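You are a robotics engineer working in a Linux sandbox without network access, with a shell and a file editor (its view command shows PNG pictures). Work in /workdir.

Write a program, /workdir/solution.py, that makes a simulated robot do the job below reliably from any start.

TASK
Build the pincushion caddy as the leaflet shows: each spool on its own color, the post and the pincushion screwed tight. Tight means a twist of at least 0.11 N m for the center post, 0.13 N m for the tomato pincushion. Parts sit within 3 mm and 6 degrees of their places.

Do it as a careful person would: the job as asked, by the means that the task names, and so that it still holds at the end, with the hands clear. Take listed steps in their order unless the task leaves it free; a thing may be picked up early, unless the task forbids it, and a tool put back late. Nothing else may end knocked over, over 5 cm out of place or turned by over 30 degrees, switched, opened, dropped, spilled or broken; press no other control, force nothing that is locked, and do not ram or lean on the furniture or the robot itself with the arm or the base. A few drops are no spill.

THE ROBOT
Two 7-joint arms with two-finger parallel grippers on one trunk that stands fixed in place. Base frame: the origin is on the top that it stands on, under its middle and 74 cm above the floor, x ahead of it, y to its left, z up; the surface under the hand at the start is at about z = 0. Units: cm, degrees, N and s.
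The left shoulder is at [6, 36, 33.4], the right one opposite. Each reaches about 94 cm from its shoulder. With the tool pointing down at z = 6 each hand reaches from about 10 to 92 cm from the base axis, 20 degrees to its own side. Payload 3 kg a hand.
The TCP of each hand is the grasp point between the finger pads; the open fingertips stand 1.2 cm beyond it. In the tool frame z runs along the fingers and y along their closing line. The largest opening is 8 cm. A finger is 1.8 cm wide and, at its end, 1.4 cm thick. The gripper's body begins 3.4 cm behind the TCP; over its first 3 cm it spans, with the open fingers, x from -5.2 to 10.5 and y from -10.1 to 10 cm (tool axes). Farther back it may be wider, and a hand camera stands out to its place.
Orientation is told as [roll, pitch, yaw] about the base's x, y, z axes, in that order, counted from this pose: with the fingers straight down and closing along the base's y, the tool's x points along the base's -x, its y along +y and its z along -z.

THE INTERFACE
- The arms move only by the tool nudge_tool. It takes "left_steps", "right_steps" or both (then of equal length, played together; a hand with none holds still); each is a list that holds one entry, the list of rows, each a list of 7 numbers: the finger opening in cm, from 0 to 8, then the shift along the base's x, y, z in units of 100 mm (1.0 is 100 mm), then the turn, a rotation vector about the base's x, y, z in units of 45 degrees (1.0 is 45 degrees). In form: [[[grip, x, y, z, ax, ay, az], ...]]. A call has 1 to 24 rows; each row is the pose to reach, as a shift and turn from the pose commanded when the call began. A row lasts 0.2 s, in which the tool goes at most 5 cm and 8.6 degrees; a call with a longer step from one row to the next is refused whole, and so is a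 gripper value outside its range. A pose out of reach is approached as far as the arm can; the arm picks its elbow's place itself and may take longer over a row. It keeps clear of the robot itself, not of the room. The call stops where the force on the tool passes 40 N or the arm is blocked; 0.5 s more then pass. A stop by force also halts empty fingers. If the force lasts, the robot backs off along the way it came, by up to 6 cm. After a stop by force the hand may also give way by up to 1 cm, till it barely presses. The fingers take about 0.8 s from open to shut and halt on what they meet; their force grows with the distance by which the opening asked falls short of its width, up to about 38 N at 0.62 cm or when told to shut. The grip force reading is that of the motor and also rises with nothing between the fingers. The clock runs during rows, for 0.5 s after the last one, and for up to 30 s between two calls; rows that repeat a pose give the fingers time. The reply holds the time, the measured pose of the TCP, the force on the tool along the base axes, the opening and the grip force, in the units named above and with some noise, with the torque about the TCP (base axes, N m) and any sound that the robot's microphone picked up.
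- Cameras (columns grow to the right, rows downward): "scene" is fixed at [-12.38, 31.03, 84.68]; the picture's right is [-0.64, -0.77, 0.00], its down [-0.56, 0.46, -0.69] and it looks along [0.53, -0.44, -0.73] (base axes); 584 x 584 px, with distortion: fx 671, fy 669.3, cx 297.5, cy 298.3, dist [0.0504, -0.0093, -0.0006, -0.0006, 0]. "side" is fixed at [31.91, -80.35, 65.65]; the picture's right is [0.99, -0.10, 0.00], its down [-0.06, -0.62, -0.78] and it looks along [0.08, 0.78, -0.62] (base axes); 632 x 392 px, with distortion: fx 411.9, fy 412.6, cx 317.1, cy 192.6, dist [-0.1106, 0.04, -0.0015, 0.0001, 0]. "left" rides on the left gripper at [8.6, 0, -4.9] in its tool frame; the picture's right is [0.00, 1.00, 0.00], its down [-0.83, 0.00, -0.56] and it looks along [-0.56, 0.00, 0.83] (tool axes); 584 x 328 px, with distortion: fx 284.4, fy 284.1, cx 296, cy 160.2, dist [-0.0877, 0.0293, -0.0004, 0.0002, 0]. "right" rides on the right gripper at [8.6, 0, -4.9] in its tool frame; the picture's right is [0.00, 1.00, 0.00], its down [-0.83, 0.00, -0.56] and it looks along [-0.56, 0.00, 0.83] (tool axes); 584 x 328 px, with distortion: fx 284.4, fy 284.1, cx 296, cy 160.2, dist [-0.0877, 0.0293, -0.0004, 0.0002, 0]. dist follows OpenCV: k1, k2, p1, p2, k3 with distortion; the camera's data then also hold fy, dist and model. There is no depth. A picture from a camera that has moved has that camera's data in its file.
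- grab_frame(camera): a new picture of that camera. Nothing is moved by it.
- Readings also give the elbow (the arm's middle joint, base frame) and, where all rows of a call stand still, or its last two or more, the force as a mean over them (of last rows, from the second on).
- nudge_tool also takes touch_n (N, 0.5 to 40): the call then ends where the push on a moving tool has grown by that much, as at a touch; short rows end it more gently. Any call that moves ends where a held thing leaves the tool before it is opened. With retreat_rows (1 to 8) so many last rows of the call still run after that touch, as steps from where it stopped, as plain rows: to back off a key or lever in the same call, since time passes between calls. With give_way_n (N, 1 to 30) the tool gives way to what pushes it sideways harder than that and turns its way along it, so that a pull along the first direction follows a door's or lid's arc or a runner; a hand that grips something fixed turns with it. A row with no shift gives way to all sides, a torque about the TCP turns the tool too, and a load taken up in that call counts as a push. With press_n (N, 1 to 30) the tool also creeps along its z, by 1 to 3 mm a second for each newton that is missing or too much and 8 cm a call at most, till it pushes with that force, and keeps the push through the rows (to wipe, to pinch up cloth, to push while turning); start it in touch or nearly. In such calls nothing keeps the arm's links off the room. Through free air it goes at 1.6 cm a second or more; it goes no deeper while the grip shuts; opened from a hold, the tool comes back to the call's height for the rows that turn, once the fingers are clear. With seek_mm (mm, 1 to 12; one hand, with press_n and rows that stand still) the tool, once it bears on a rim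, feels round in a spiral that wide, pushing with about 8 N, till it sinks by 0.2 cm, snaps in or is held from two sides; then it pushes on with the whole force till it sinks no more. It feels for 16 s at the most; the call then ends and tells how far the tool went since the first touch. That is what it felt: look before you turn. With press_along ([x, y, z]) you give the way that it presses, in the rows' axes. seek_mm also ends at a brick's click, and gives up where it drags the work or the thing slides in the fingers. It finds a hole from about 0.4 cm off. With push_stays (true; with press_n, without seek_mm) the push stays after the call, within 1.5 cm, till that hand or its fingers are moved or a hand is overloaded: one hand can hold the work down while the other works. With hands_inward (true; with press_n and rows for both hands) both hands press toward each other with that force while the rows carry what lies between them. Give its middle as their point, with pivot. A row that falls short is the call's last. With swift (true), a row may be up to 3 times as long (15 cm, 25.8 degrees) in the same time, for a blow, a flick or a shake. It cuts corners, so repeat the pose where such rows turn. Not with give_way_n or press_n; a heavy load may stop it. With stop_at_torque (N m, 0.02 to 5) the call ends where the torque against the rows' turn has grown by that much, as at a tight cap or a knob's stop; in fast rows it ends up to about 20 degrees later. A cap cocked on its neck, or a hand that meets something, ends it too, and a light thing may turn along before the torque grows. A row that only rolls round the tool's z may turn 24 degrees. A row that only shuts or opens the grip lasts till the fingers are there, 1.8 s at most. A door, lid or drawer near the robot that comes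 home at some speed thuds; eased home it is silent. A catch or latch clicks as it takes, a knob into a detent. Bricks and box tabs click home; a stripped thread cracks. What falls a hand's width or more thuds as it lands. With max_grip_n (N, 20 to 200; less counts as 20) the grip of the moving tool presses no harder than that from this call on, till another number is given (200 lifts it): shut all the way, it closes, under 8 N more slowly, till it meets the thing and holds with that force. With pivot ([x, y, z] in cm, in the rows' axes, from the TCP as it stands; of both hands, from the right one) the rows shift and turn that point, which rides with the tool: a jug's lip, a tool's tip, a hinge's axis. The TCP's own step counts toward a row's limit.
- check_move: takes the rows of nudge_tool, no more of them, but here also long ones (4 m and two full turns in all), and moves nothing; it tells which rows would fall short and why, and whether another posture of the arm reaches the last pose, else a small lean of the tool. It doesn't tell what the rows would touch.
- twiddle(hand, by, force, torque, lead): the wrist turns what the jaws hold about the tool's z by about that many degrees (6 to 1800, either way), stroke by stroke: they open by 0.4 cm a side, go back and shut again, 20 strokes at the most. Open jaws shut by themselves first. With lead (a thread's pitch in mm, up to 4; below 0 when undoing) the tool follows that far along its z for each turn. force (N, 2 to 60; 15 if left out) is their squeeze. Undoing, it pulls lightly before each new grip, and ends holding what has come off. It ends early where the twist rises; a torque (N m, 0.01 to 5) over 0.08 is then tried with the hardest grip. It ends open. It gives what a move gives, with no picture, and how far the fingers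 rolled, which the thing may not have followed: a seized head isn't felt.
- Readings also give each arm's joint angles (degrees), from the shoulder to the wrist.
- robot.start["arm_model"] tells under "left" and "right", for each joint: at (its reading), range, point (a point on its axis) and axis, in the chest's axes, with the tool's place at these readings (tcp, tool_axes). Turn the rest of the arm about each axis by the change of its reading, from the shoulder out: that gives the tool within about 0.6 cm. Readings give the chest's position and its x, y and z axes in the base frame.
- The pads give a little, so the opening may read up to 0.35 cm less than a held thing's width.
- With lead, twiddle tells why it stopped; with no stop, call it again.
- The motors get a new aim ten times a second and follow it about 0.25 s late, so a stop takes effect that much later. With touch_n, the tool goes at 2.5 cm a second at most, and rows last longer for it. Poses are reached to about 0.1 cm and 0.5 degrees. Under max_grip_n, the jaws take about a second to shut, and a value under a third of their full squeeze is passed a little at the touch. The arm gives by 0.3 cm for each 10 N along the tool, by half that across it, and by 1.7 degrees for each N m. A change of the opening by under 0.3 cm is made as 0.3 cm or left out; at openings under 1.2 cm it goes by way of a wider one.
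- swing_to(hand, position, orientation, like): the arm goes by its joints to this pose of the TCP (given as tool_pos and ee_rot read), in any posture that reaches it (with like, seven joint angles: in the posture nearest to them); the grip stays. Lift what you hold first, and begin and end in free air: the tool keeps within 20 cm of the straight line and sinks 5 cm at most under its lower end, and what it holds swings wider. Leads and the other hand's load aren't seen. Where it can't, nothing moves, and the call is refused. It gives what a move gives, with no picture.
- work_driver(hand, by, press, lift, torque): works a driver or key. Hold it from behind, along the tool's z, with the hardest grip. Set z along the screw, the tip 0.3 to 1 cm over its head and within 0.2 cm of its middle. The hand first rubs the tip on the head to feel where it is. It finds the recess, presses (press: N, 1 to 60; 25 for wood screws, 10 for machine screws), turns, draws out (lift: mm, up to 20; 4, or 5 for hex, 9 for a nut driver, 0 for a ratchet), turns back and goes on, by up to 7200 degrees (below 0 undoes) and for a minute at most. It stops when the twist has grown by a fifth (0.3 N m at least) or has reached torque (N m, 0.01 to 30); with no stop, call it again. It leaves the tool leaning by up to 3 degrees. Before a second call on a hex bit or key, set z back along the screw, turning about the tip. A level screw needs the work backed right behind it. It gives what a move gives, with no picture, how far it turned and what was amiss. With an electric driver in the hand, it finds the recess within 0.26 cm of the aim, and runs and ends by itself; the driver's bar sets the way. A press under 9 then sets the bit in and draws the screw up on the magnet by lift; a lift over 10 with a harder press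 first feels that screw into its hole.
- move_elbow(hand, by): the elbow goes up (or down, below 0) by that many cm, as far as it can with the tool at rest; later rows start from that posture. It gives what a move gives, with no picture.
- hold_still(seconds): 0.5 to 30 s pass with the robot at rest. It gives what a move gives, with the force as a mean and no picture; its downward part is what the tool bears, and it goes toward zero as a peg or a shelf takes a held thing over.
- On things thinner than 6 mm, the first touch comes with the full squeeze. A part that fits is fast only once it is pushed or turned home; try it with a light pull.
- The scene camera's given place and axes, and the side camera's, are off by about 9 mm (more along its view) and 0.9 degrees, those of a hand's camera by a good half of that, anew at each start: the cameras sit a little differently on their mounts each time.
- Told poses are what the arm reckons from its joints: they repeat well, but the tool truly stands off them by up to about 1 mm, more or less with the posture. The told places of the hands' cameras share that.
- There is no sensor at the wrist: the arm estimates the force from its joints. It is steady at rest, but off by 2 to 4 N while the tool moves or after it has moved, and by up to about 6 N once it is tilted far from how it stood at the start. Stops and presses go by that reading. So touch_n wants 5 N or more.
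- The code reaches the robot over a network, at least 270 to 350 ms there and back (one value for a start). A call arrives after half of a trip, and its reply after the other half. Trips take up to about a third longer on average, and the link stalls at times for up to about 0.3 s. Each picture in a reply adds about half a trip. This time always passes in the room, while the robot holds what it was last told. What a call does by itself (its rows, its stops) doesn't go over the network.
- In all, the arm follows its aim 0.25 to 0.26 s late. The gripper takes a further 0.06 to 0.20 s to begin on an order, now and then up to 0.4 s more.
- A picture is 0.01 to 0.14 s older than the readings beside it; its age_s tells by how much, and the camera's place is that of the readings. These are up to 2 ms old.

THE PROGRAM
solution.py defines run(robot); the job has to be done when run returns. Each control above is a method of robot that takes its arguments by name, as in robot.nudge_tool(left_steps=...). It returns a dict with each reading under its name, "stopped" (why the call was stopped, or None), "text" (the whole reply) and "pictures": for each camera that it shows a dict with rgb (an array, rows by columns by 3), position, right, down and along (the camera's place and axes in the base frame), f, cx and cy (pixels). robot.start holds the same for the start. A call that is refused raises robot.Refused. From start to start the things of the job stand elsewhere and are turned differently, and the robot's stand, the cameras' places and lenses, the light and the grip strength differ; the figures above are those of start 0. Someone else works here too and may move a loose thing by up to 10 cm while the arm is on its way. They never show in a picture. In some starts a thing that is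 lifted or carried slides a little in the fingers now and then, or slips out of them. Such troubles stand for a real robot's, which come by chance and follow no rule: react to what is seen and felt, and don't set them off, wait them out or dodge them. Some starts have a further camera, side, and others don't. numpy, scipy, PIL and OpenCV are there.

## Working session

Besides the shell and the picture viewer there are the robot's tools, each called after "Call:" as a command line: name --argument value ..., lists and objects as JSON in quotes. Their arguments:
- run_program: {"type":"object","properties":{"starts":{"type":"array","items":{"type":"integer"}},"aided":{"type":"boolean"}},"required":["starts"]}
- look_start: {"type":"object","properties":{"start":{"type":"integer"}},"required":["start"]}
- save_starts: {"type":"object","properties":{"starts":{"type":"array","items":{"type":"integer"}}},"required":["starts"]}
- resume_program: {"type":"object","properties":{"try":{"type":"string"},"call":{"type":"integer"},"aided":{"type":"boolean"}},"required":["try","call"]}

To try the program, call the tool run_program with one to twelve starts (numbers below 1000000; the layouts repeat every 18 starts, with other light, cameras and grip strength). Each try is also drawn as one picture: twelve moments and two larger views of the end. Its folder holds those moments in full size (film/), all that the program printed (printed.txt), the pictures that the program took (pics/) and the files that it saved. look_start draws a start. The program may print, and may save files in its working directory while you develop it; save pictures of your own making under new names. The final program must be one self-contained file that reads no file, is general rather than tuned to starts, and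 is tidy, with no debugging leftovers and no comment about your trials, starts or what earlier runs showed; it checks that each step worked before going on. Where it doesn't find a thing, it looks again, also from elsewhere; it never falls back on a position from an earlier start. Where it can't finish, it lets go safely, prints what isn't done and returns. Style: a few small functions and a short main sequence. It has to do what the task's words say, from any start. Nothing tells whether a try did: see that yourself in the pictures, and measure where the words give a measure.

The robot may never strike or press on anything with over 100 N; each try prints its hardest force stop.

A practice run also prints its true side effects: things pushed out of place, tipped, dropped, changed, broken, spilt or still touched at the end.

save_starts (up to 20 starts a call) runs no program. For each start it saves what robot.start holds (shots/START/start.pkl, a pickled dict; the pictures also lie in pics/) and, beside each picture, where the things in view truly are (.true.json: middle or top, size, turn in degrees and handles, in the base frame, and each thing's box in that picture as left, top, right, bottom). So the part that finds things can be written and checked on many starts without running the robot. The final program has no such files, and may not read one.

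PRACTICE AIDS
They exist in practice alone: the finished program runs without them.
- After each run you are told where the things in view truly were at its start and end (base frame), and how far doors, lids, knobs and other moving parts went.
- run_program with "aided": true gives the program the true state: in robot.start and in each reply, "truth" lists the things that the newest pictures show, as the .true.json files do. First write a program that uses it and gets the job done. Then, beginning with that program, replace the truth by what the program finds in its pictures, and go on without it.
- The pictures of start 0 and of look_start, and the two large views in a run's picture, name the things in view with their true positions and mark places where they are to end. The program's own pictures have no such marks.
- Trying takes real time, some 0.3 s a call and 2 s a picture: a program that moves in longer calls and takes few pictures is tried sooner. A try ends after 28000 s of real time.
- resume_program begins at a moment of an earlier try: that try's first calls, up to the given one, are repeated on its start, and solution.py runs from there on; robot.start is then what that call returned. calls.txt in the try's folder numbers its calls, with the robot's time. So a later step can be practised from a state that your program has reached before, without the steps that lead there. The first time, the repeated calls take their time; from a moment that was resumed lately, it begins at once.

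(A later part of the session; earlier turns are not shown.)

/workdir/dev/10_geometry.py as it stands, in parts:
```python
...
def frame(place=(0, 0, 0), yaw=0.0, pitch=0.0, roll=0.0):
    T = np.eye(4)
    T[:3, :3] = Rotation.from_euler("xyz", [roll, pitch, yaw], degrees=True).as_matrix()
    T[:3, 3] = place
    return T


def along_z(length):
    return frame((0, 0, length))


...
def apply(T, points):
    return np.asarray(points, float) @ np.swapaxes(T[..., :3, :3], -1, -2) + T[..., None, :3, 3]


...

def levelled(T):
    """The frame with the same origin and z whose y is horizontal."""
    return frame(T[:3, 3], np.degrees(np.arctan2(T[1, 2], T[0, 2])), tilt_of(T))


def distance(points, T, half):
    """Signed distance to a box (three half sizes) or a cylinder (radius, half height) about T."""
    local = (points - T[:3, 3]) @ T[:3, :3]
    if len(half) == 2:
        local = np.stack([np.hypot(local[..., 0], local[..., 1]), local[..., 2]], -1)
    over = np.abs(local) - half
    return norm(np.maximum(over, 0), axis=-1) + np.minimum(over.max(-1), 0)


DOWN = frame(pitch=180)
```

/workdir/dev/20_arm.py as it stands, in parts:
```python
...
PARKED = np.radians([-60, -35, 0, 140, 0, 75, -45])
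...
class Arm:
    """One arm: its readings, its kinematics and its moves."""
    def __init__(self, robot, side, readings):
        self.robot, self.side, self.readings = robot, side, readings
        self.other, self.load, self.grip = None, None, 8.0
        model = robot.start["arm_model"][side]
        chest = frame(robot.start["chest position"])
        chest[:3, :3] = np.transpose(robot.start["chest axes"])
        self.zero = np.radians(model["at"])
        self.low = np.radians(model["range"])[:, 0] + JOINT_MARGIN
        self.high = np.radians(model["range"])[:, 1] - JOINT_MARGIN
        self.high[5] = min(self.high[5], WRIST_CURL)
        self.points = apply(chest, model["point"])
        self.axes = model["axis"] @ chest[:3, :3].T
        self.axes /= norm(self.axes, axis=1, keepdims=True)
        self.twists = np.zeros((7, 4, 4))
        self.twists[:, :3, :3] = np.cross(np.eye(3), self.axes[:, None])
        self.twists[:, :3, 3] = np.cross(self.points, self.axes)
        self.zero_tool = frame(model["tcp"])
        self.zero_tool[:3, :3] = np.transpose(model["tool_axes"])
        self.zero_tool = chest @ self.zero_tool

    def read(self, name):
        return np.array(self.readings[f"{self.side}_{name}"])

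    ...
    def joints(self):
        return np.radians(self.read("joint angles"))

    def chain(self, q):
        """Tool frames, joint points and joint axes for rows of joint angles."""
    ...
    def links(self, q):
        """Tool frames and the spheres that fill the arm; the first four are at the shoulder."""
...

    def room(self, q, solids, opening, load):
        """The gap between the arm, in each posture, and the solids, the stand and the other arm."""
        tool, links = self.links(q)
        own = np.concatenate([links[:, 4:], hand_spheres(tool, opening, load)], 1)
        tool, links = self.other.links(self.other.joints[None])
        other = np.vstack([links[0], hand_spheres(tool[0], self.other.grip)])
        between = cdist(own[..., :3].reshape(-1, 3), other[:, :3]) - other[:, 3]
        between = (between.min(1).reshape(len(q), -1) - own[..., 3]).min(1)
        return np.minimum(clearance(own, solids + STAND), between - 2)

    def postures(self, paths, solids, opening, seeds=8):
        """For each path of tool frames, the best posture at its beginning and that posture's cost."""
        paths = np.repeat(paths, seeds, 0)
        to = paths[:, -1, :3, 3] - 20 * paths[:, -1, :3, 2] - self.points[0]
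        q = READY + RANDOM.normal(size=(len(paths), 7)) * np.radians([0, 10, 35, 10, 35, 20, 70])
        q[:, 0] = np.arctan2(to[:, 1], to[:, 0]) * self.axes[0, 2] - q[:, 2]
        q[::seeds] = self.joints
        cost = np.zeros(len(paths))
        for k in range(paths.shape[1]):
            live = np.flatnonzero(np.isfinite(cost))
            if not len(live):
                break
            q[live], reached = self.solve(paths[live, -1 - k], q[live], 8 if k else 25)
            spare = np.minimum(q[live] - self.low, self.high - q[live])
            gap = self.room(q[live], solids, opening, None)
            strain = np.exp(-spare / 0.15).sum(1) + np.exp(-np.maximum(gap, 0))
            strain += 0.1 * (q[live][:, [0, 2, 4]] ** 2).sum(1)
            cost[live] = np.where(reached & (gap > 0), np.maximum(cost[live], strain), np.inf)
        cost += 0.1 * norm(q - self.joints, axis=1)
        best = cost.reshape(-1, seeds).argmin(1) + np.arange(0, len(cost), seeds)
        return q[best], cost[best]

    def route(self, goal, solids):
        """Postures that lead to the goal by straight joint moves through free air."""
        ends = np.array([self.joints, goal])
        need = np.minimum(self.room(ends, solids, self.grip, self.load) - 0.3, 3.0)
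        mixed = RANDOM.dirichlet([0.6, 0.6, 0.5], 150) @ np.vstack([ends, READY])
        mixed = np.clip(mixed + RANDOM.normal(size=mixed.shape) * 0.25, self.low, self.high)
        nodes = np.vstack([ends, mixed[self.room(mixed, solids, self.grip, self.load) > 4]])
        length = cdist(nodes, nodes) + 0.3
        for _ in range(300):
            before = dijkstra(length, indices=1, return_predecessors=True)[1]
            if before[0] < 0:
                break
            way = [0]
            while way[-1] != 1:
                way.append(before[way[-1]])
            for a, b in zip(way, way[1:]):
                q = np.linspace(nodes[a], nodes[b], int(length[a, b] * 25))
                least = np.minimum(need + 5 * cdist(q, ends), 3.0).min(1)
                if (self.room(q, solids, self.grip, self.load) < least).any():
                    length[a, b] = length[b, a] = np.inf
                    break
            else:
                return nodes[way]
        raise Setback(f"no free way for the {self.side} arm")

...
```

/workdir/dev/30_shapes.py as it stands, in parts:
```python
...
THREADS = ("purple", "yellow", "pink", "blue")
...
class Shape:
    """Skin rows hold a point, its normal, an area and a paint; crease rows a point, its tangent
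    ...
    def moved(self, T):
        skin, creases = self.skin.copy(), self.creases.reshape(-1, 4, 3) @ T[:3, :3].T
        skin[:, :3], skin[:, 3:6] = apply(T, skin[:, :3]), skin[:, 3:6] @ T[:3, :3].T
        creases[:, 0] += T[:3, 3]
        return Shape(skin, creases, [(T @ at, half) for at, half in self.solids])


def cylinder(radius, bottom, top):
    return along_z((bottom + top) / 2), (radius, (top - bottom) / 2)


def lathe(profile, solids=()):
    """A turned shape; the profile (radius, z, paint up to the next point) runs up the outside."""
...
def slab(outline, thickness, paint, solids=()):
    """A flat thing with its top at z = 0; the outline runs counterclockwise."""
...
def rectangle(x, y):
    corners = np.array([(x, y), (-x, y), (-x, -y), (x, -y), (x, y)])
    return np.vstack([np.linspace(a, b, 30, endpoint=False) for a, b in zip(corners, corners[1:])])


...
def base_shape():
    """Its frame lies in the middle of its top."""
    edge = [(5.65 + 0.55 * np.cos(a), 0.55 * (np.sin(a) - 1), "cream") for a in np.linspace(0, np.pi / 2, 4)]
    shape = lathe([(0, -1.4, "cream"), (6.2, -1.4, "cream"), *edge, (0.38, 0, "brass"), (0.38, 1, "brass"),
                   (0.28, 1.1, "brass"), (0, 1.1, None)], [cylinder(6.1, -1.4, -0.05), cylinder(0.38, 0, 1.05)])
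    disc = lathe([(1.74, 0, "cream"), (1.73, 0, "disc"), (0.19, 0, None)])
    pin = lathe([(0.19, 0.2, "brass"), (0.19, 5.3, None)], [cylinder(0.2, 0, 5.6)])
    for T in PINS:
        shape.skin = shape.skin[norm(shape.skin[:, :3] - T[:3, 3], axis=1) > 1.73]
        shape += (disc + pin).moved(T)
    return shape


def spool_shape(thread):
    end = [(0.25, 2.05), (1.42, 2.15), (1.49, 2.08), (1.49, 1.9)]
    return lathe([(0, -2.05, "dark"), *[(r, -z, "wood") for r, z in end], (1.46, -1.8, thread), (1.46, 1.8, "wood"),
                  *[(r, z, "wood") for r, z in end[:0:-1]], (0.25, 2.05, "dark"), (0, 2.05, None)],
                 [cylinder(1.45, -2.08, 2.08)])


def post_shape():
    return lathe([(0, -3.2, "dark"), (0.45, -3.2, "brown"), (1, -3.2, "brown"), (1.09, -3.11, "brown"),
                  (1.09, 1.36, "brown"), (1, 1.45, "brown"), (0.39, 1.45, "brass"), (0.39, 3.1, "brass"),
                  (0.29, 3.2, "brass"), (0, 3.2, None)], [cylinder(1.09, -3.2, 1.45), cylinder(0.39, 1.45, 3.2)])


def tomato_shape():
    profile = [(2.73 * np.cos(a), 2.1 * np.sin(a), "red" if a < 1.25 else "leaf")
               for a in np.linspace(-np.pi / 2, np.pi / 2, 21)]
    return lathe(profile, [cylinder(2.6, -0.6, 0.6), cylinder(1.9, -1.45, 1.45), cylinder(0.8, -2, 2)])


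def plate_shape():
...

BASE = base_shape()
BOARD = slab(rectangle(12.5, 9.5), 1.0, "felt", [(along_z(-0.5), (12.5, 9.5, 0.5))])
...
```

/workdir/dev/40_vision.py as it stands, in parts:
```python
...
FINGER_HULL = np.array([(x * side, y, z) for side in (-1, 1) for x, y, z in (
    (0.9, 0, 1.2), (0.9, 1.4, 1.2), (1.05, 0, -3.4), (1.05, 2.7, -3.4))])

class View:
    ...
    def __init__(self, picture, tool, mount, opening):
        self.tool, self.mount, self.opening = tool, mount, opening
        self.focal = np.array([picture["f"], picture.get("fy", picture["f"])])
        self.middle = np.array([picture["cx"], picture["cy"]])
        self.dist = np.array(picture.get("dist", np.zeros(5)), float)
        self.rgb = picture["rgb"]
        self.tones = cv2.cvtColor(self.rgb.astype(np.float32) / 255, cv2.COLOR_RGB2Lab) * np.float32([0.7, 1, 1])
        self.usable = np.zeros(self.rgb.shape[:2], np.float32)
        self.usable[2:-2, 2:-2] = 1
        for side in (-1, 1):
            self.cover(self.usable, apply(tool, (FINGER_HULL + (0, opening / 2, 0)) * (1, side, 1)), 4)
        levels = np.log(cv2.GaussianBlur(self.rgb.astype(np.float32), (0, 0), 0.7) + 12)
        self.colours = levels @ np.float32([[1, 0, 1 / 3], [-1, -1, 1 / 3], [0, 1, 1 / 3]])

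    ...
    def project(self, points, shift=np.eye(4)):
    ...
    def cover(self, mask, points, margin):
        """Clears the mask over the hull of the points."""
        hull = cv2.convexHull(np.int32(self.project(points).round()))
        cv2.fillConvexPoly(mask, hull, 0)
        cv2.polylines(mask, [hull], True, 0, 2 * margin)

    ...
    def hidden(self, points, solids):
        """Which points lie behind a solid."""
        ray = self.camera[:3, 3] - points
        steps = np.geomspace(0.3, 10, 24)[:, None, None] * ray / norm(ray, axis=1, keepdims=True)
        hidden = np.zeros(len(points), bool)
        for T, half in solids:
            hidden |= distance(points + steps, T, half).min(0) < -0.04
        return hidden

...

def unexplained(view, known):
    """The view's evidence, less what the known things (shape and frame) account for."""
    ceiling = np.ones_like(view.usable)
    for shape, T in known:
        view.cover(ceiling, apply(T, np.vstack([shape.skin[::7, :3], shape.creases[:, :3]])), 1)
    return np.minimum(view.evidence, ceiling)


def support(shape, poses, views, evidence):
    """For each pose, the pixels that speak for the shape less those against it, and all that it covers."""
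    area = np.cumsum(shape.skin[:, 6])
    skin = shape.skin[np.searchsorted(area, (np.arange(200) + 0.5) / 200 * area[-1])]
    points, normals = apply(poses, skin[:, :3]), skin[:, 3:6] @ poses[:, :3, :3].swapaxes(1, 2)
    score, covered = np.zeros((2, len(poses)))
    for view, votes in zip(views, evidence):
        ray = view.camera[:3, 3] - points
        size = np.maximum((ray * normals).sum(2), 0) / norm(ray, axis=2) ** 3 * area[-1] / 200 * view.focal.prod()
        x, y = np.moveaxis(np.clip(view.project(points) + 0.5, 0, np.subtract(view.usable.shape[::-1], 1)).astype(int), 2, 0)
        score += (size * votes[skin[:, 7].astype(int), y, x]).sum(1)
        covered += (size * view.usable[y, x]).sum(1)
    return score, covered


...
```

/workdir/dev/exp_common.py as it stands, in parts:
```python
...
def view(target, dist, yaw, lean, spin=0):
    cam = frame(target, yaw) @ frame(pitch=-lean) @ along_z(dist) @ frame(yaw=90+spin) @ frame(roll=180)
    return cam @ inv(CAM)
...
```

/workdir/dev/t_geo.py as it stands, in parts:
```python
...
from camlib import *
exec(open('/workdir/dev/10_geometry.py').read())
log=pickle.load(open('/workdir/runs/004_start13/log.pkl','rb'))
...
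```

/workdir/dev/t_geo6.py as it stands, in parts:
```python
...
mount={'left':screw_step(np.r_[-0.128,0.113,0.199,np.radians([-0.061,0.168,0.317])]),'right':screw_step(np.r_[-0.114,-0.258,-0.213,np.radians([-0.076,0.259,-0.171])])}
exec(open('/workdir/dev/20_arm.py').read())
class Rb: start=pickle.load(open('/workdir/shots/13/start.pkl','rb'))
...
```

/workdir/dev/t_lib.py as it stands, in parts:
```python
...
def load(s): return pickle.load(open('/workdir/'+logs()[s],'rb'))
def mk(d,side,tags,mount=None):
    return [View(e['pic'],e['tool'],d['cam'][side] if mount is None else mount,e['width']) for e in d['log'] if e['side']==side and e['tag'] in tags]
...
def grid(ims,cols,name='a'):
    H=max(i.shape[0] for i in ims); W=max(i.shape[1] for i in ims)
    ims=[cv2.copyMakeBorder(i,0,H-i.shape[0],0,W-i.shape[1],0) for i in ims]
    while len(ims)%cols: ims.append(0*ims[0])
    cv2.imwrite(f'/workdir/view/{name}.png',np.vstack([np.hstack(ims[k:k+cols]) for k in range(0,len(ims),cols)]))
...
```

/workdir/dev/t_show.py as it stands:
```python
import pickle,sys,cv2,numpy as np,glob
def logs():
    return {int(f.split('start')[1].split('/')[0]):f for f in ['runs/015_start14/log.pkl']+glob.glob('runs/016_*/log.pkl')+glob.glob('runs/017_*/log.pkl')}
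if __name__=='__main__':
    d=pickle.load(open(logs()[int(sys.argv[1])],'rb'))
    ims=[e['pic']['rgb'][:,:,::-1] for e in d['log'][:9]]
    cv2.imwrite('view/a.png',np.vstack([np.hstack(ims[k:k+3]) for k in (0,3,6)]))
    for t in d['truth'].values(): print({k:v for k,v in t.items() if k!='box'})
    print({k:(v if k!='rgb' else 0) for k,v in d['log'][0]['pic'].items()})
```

View /workdir/view/a.png

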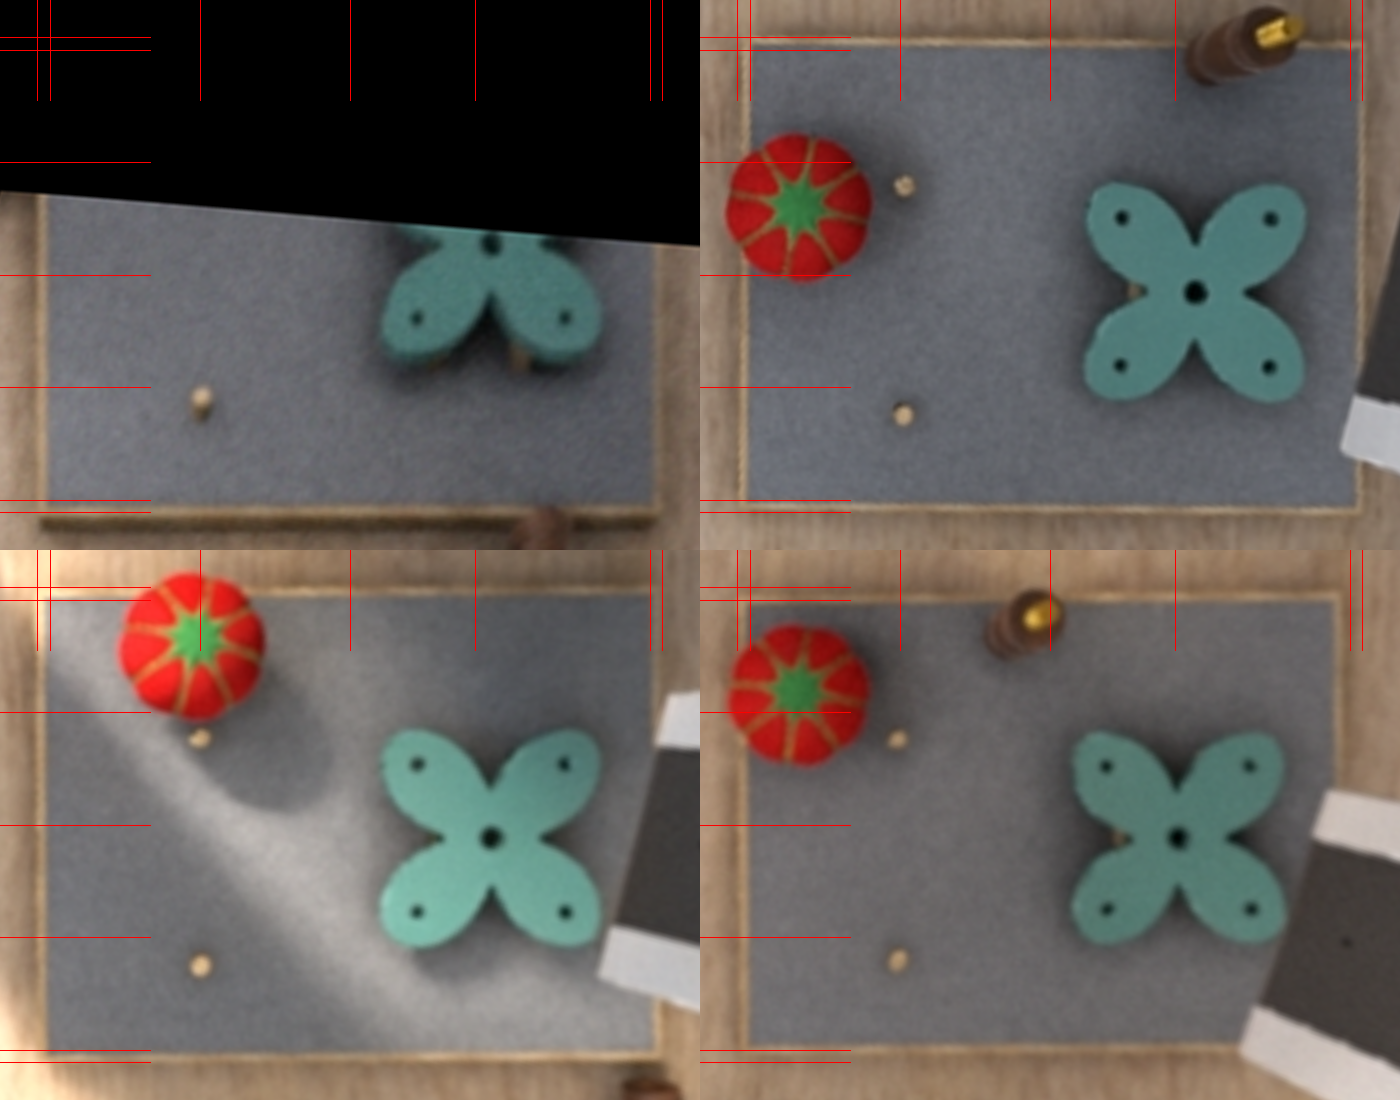

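```bash
cd /workdir; cat dev/exp5.py; echo ------; cat dev/exp4.py; tail -25 runs/014_start8/printed.txt
```

```text
def run(robot):
    if 'arm_model' not in robot.start: robot.start['arm_model'] = MODEL
    s = Rig(robot); L, R = s.L, s.R; T = s.truth
    a = L; a.grip = 0
    for k in range(30):
        a.fingers(6.4); t0 = a.read('ft_torque')[2]
        if k: print('     twist', round(t1 - t0, 3))
        a.nudge([(0, 0, 0, 0, 0, done * k / 4) for k in range(1, 5)]) if k else 0
        p0 = a.read('tool_pos')
        a.fingers(0, max_grip_n=20)
        y0 = a.read('ee_rot')[2]
        r = a.nudge([(0, 0, -0.125 * 6 * k / 360, 0, 0, -6 * k) for k in range(1, 16)], stop_at_torque=0.22); print(p0, end=' '); say(a, 'turn', r)
        done = (y0 - a.read('ee_rot')[2]) % 360 if r['stopped'] else 90
        t1 = a.read('ft_torque')[2]
        if k % 3 == 0 or k > 22: s.tr(a, 'tomato', 'base')
        if r['stopped']: break
    a.fingers(0, max_grip_n=200)
    for k in range(5):
        a.fingers(0); a.nudge([(0, 0, 0, 0, 0, -d) for d in (1, 2, 3, 3, 3)]); say(a, 'tight'); t1 = a.read('ft_torque')[2]
        a.call('hold_still', seconds=1); t2 = a.read('ft_torque')[2]
        a.fingers(6.4); t0 = a.read('ft_torque')[2];  a.call('hold_still', seconds=1); print('     twist', t1, t2, t0, a.read('ft_torque')[2]); s.tr(a, 'tomato', 'base')
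------

def run(robot):
    if 'arm_model' not in robot.start: robot.start['arm_model'] = MODEL
    s = Rig(robot); L, R = s.L, s.R; T = s.truth
    s.note([dict(name='caddy leaflet', centre=[61.3, 8.1, 13.3], yaw=-88)])
    a = L; a.grip = 3.3; base = np.array([31.93, 6.07, 1.7])
    # plate
    def put(a, place, yaws, opening, depth, name, off=(0, 0, 0)):
        h = s.over(a, np.add(place, off) + (0, 0, depth), yaws, opening=opening, up=4)
        a.go(h); a.call('hold_still', seconds=0.5); say(a, 'hover'); s.tr(a, name, 'base')
        r = a.nudge([(0, 0, -(depth + 0.3) * k / 24, 0, 0, 0) for k in range(1, 25)], touch_n=7); say(a, 'touch', r); s.tr(a, name, 'base')
    a = R
    for p, k, off in (((29.2, 19.0), 1, (0.2, 0, 0)),):
        a.fingers(5); a.go(frame((0,0,10))@a.tool); g = s.over(a, (p[0], p[1], 1 + 3.6)); assert a.go(g) < 0.3
        assert a.fingers(0, max_grip_n=20) > 2; say(a, 'gripped'); a.go(frame((0, 0, 14)) @ g)
        ang = 45 + 90 * k
        put(a, base + (4 * np.cos(np.radians(ang)), 4 * np.sin(np.radians(ang)), 3.6), (ang, ang + 180), 3, 6.2, 'spool', off)
        a.fingers(4); a.go(frame((0, 0, 14)) @ a.tool); s.tr(a, 'spool', 'base')
    a.fingers(8); g = s.over(a, (37.0, -15.7, 2.45 + 0.45), (-4, 176), 8); s.tr(a, 'plate'); assert a.go(g) < 0.3; s.tr(a, 'plate')
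    a.fingers(0); say(a, 'gripped'); s.tr(a, 'plate'); a.go(frame((0, 0, 14)) @ g); s.tr(a, 'plate')
    put(a, base + (0, 0, 4.9 + 0.45), (0, 90, 180, 270), 6.3, 2.4, 'plate')
    a.fingers(8); a.go(frame((0, 0, 14)) @ a.tool); s.tr(a, 'plate', 'base')
    a.swing(PARKED, s.high); a = L
    a.fingers(8); g = s.over(a, (21.6, -20.2, 1 + 2.4), opening=8); s.tr(a, 'tomato'); assert a.go(g) < 0.3
    a.fingers(0, max_grip_n=20); say(a, 'gripped'); s.tr(a, 'tomato'); a.go(frame((0, 0, 14)) @ g); s.tr(a, 'tomato')
    put(a, base + (0, 0, 5.15 + 2.4), range(-180, 180, 15), 5.4, 1.8, 'tomato')
    for k in range(3):
        r = a.call('twiddle', hand='left', by=900, lead=1.25, torque=0.2, force=15); say(a, 'tw', r); extra(r)
        s.tr(a, 'tomato', 'base', 'post', 'plate')
[31.92  6.1   9.27] turn [31.94  6.08  9.23] [  -0.3    0.1 -179.9] F [ 1.  -1.5  1.7] T [0.15 0.23 0.08] w 5.28 16.2 
   truth [([31.9, 6.1, 9.0], -42.0, 0), ([31.9, 6.1, 3.8], -90.0, 0)]
     twist -0.01
[31.98  6.1   9.28] turn [31.95  6.08  9.24] [  -0.3    0.1 -179.8] F [ 1.5 -0.1  0.2] T [-0.03  0.21 -0.07] w 5.28 16.3 
     twist -0.02
[31.98  6.07  9.17] turn [31.93  6.06  9.15] [  -0.3    0.  -179.8] F [ 1.5 -1.   0.4] T [0.16 0.21 0.  ] w 5.28 16.6 
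   truth [([31.9, 6.1, 8.9], 138.0, 0), ([31.9, 6.1, 3.8], -90.0, 0)]
     twist -0.03
[31.94  6.05  9.18] turn [31.93  6.05  9.17] [  -0.2    0.1 -102.1] F [2.8 0.9 0.3] T [-0.08  0.26 -0.03] w 5.28 17.0 stopped in row 3 (left hand): the torque grew by the amount asked; the commanded pose is now the measured one
   truth [([31.9, 6.1, 8.9], 126.0, 0), ([31.9, 6.1, 3.8], -90.0, 0)]
tight [31.93  6.05  9.17] [  -0.2    0.1 -104.4] F [ 3.3 -0.3  0.3] T [0.08 0.34 0.31] w 5.28 26.1 
     twist 0.31 0.23 0.13 0.14
   truth [([31.9, 6.1, 8.9], 124.0, 0), ([31.9, 6.1, 3.8], -90.0, 0)]
tight [31.93  6.05  9.17] [  -0.2    0.1 -107.2] F [ 2.1 -0.6 -0.3] T [0.05 0.23 0.28] w 5.28 26.5 
     twist 0.28 0.21 0.11 0.12
   truth [([31.9, 6.1, 8.9], 121.0, 0), ([31.9, 6.1, 3.8], -90.0, 0)]
tight [31.94  6.05  9.17] [  -0.2    0.1 -110.2] F [ 2.3 -1.2 -0.5] T [0.09 0.29 0.29] w 5.28 26.8 
     twist 0.29 0.19 0.08 0.07
   truth [([31.9, 6.1, 8.9], 118.0, 0), ([31.9, 6.1, 3.8], -90.0, 0)]
tight [31.94  6.06  9.16] [  -0.2    0.1 -113.3] F [ 0.8 -0.7 -0.7] T [0.07 0.15 0.32] w 5.28 26.8 
     twist 0.32 0.2 0.08 0.08
   truth [([31.9, 6.1, 8.9], 115.0, 0), ([31.9, 6.1, 3.8], -90.0, 0)]
tight [31.94  6.06  9.16] [  -0.1    0.1 -116.3] F [ 0.7 -0.2 -0.5] T [0.   0.09 0.38] w 5.28 26.9 
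     twist 0.38 0.24 0.06 0.07
   truth [([31.9, 6.1, 8.9], 112.0, 0), ([31.9, 6.1, 3.8], -91.0, 0)]
```

```bash
cd /workdir; cat > dev/t_fing.py <<'E'
exec(open('/workdir/dev/t_lib.py').read())
cal=pickle.load(open('/workdir/dev/cal.pkl','rb')); ims=[]
for s,side in ((14,'left'),(14,'right'),(2,'left'),(31,'right'),(27,'right'),(5,'left')):
    d=load(s); B,m=cal[s,side]; v=mk(d,side,['survey'],m)[0]
    im=cv2.resize(v.rgb[228:,190:400,::-1],None,fx=4,fy=4,interpolation=cv2.INTER_CUBIC)
    for p in [(x,y*k,z) for k in (-1,1) for x,y,z in ((0.9,0,1.2),(0.9,1.4,1.2),(0.9,1.4,0),(0.9,1.4,-1),(0.9,2,-1),(0.9,2,-2),(0.9,0.7,1.2))]:
        q=(v.project(apply(v.tool,[p]))[0]-(190,228)+0.5)*4; cv2.circle(im,tuple(q.astype(int).tolist()),3,(0,0,255),-1)
    ims.append(im)
grid(ims,2)
E
python3 dev/t_fing.py
```

```text
(no output)
```

View /workdir/view/a.png

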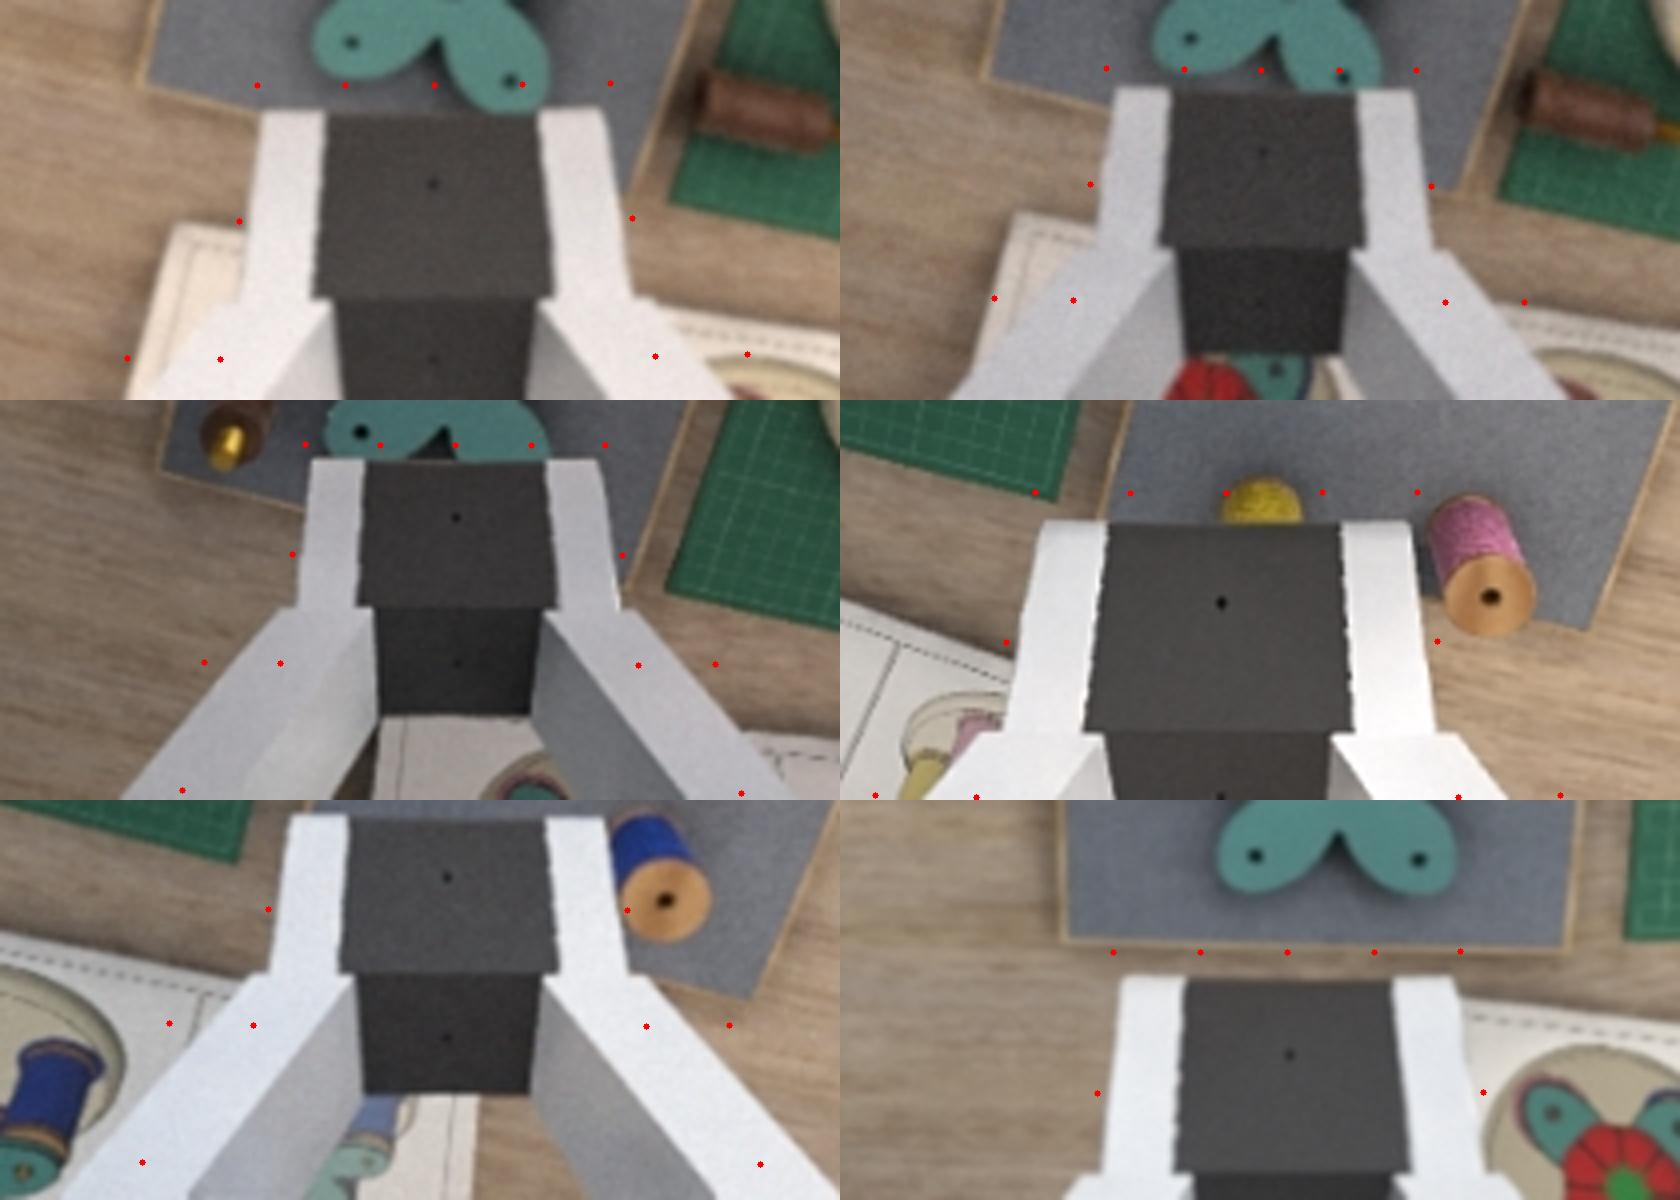

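```bash
cd /workdir; python3 - <<'E'
p='dev/30_shapes.py'; s=open(p).read()
a=s.index('BASE = base_shape()')
s=s[:a]+'''def board_shape():
    """The felt of a board, with room left for the pegs and the rails."""
    pegs = [(frame((-6, y, 0.6)), (0.45, 0.6)) for y in (-3.5, 5.5)]
    rails = [(frame((x, 0.5, 0.6)), (0.3, 3.2, 0.6)) for x in (3, 7)]
    return slab(rectangle(12.15, 9.15), 0, "felt", [(along_z(-0.5), (12.5, 9.5, 0.5))] + pegs + rails)


def leaflet_shape():
    """The leaning sheet, with the room behind it; its frame lies on the table."""
    sheet = slab(rectangle(16.2, 21), 0, "paper", [(along_z(-15), (16.5, 21.5, 15))])
    return sheet.moved(frame((0, 0, 13.3), pitch=-55)) + Shape(solids=[(frame((30, 0, 0)), (20, 200, 200))])


BASE, BOARD, LEAFLET = base_shape(), board_shape(), leaflet_shape()
DISC = lathe([(1.9, 0, "disc"), (0, 0, None)])


def grip(width, height, lean=0, short=0, roll=0):
    """How wide a part is for the fingers, and the tool's frame in the part's frame."""
    return width, frame((0, 0, height), pitch=lean) @ along_z(short) @ frame(yaw=roll) @ DOWN


def round_grips(width, length, standing, leaning):
    """From above, then slanted to stand the thing up, then across and along it as it lies."""
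    return [grip(width, standing), *[grip(width, leaning, lean, 0.65) for lean in (-45, -55, 60)],
            grip(width, 0, -90, 0.5), grip(length, 0, -90, 0.5, 90)]


class Part:
    """A loose part; its frame lies in its middle, with z along its axis.

    Over its seat on the base it meets its pin or stud at the height entry, and sinks freely to
    the height rest; from there it is screwed down until it takes the twist."""

    def __init__(self, name, shape, paint, grips, seat, entry, rest=0.0, twist=0.0, step=5, doubt=10):
        self.name, self.shape, self.paint, self.grips = name, shape, paint, grips
        self.seat, self.entry, self.rest, self.twist, self.doubt = along_z(seat), entry, rest, twist, doubt
        self.symmetries = np.array([frame(yaw=yaw, roll=roll) for roll in ((0,) if twist else (0, 180))
                                    for yaw in range(0, 360, step)])
        self.T, self.done = None, False

    def like(self, T, other):
        """Of the frames that look the same as T, the one turned most like the other."""
        same = T @ self.symmetries
        return same[(same[:, :3, :3] * other[:3, :3]).sum((1, 2)).argmax()]


def caddy_parts():
    """The parts in the order of the leaflet."""
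    tomato_grips = [grip(5.3, 0.3), *[grip(5.3, 0, lean, 0.3) for lean in (-25, 25, -50, 55, -120)]]
    return [Part("center post", post_shape(), "brown", round_grips(2.1, 6.4, 1.3, 0.3), 3.2, 1.1, 0.5, 0.16),
            *[Part(f"{thread} spool", spool_shape(thread), thread, round_grips(2.96, 4.3, 1.45, 1.1), 2.15, 5.6)
              for thread in THREADS],
            Part("petal plate", plate_shape(), "teal", [grip(6, 0.45), grip(6, 1.1)], 4.9, 1.75, step=90, doubt=3),
            Part("pincushion", tomato_shape(), "red", tomato_grips, 7.25, 1.25, 0.75, 0.22, doubt=20)]
'''
s=s.replace('''(0.28, 1.1, "brass"), (0, 1.1, None)], [cylinder(6.1, -1.4, -0.05), cylinder(0.38, 0, 1.05)])
''','''(0.28, 1.1, "brass"), (0, 1.1, None)], [cylinder(6.1, -1.4, -0.05), cylinder(0.38, 0, 1.05)])
    shape += lathe([(8.2, -1.4, "mat"), (6.4, -1.4, None)], [cylinder(15, -1.7, -1.4)])
''').replace('"""Its frame lies in the middle of its top."""','"""The base on its mat; its frame lies in the middle of its top."""')
s=s.replace('''    return lathe(profile, [cylinder(2.6, -0.6, 0.6), cylinder(1.9, -1.45, 1.45), cylinder(0.8, -2, 2)])''','''    return Shape(lathe(profile).skin, (), [cylinder(2.6, -0.6, 0.6), cylinder(1.9, -1.45, 1.45), cylinder(0.8, -2, 2)])''')
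open(p,'w').write(s)

p='dev/40_vision.py'; s=open(p).read()
s=s.replace("(0.9, 0, 1.2), (0.9, 1.4, 1.2), (1.05, 0, -3.4), (1.05, 2.7, -3.4))","(0.85, 0, 1.05), (0.85, 1.35, 1.05), (0.9, 0, -3.4), (0.9, 2.6, -3.4))").replace("(1, side, 1)), 4)","(1, side, 1)), 3)")
s=s.replace("np.geomspace(0.3, 10, 24)","np.geomspace(0.3, 14, 28)")
a=s.index('def unexplained'); b=s.index('def support')
s=s[:a]+'''def unexplained(view, things):
    """The view's evidence without what these things (shape and frame) hide or account for."""
    masks = np.ones((2,) + view.usable.shape, np.float32)
    for shape, T in things:
        view.cover(masks[int(shape is DISC)], apply(T, np.vstack([shape.skin[::7, :3], shape.creases[:, :3]])), 1)
    evidence = view.evidence * masks[0]
    evidence[:len(THREADS)] *= masks[1]
    return evidence


'''+s[b:]
open(p,'w').write(s)

p='dev/10_geometry.py'; s=open(p).read()
a=s.index('def levelled'); b=s.index('def distance')
s=s[:a]+'''def raised(T, height):
    return along_z(height) @ T


def aligned(T, axis):
    """The frame, turned about its origin so that its z runs along the axis."""
    turned = T.copy()
    turned[:3, :3] = Rotation.align_vectors([axis], [T[:3, 2]])[0].as_matrix() @ T[:3, :3]
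    return turned


'''+s[b:]
s=s.replace("DOWN = frame(pitch=180)","UP, DOWN = np.array([0, 0, 1.0]), frame(pitch=180)")
open(p,'w').write(s)

p='dev/20_arm.py'; s=open(p).read()
s=s.replace('''    def room(self, q, solids, opening, load):
        """The gap between the arm, in each posture, and the solids, the stand and the other arm."""''','''    def room(self, q, solids, opening, load, other_q):
        """The gap between the arm, in each posture, and the solids, the stand and the other arm."""''')
s=s.replace("self.other.links(self.other.joints[None])","self.other.links(other_q[None])")
s=s.replace("gap = self.room(q[live], solids, opening, None)","gap = self.room(q[live], solids, opening, None, PARKED)")
s=s.replace('''        ends = np.array([self.joints, goal])
        need = np.minimum(self.room(ends, solids, self.grip, self.load) - 0.3, 3.0)''','''        def room(q):
            return self.room(q, solids, self.read("gripper_width"), self.load, self.other.joints)

        ends = np.array([self.joints, goal])
        need = np.minimum(room(ends) - 0.3, 2.5)''')
s=s.replace("mixed[self.room(mixed, solids, self.grip, self.load) > 4]","mixed[room(mixed) > 4]")
s=s.replace("need + 5 * cdist(q, ends), 3.0)","need + 5 * cdist(q, ends), 2.5)").replace("(self.room(q, solids, self.grip, self.load) < least)","(room(q) < least)")
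s=s.replace("self.other, self.load, self.grip = None, None, 8.0","self.other, self.load, self.grip = None, None, 8.0\n        self.mount, self.white = None, None")
open(p,'w').write(s)
E
grep -n "PARKED" dev/*.py | head; python3 - <<'E'
exec(open('/workdir/dev/t_lib.py').read()); exec(open('/workdir/dev/20_arm.py').read())
class Rb: start=pickle.load(open('/workdir/shots/13/start.pkl','rb'))
for s in ('left','right'):
    a=Arm(Rb,s,Rb.start); print(a.chain(PARKED[None])[0][0])
E
```

```text
dev/20_arm.py:21:PARKED = np.radians([-60, -35, 0, 140, 0, 75, -45])
dev/20_arm.py:137:            gap = self.room(q[live], solids, opening, None, PARKED)
dev/collect.py:22:        a.other.swing(PARKED, blind if a is L else s.high)
dev/exp2.py:5:    R.swing(PARKED, s.high)
dev/exp4.py:23:    a.swing(PARKED, s.high); a = L
dev/explore1.py:20:    for a in arms: a.swing(PARKED, solids)
dev/explore1.py:45:        a.swing(PARKED, solids)
[[-0.97 -0.26 -0.   24.31]
 [-0.26  0.97  0.   67.77]
 [ 0.    0.   -1.   41.33]
 [ 0.    0.    0.    1.  ]]
[[ -0.97   0.26   0.    24.36]
 [  0.26   0.97   0.   -67.73]
 [ -0.    -0.    -1.    41.33]
 [  0.     0.     0.     1.  ]]
```

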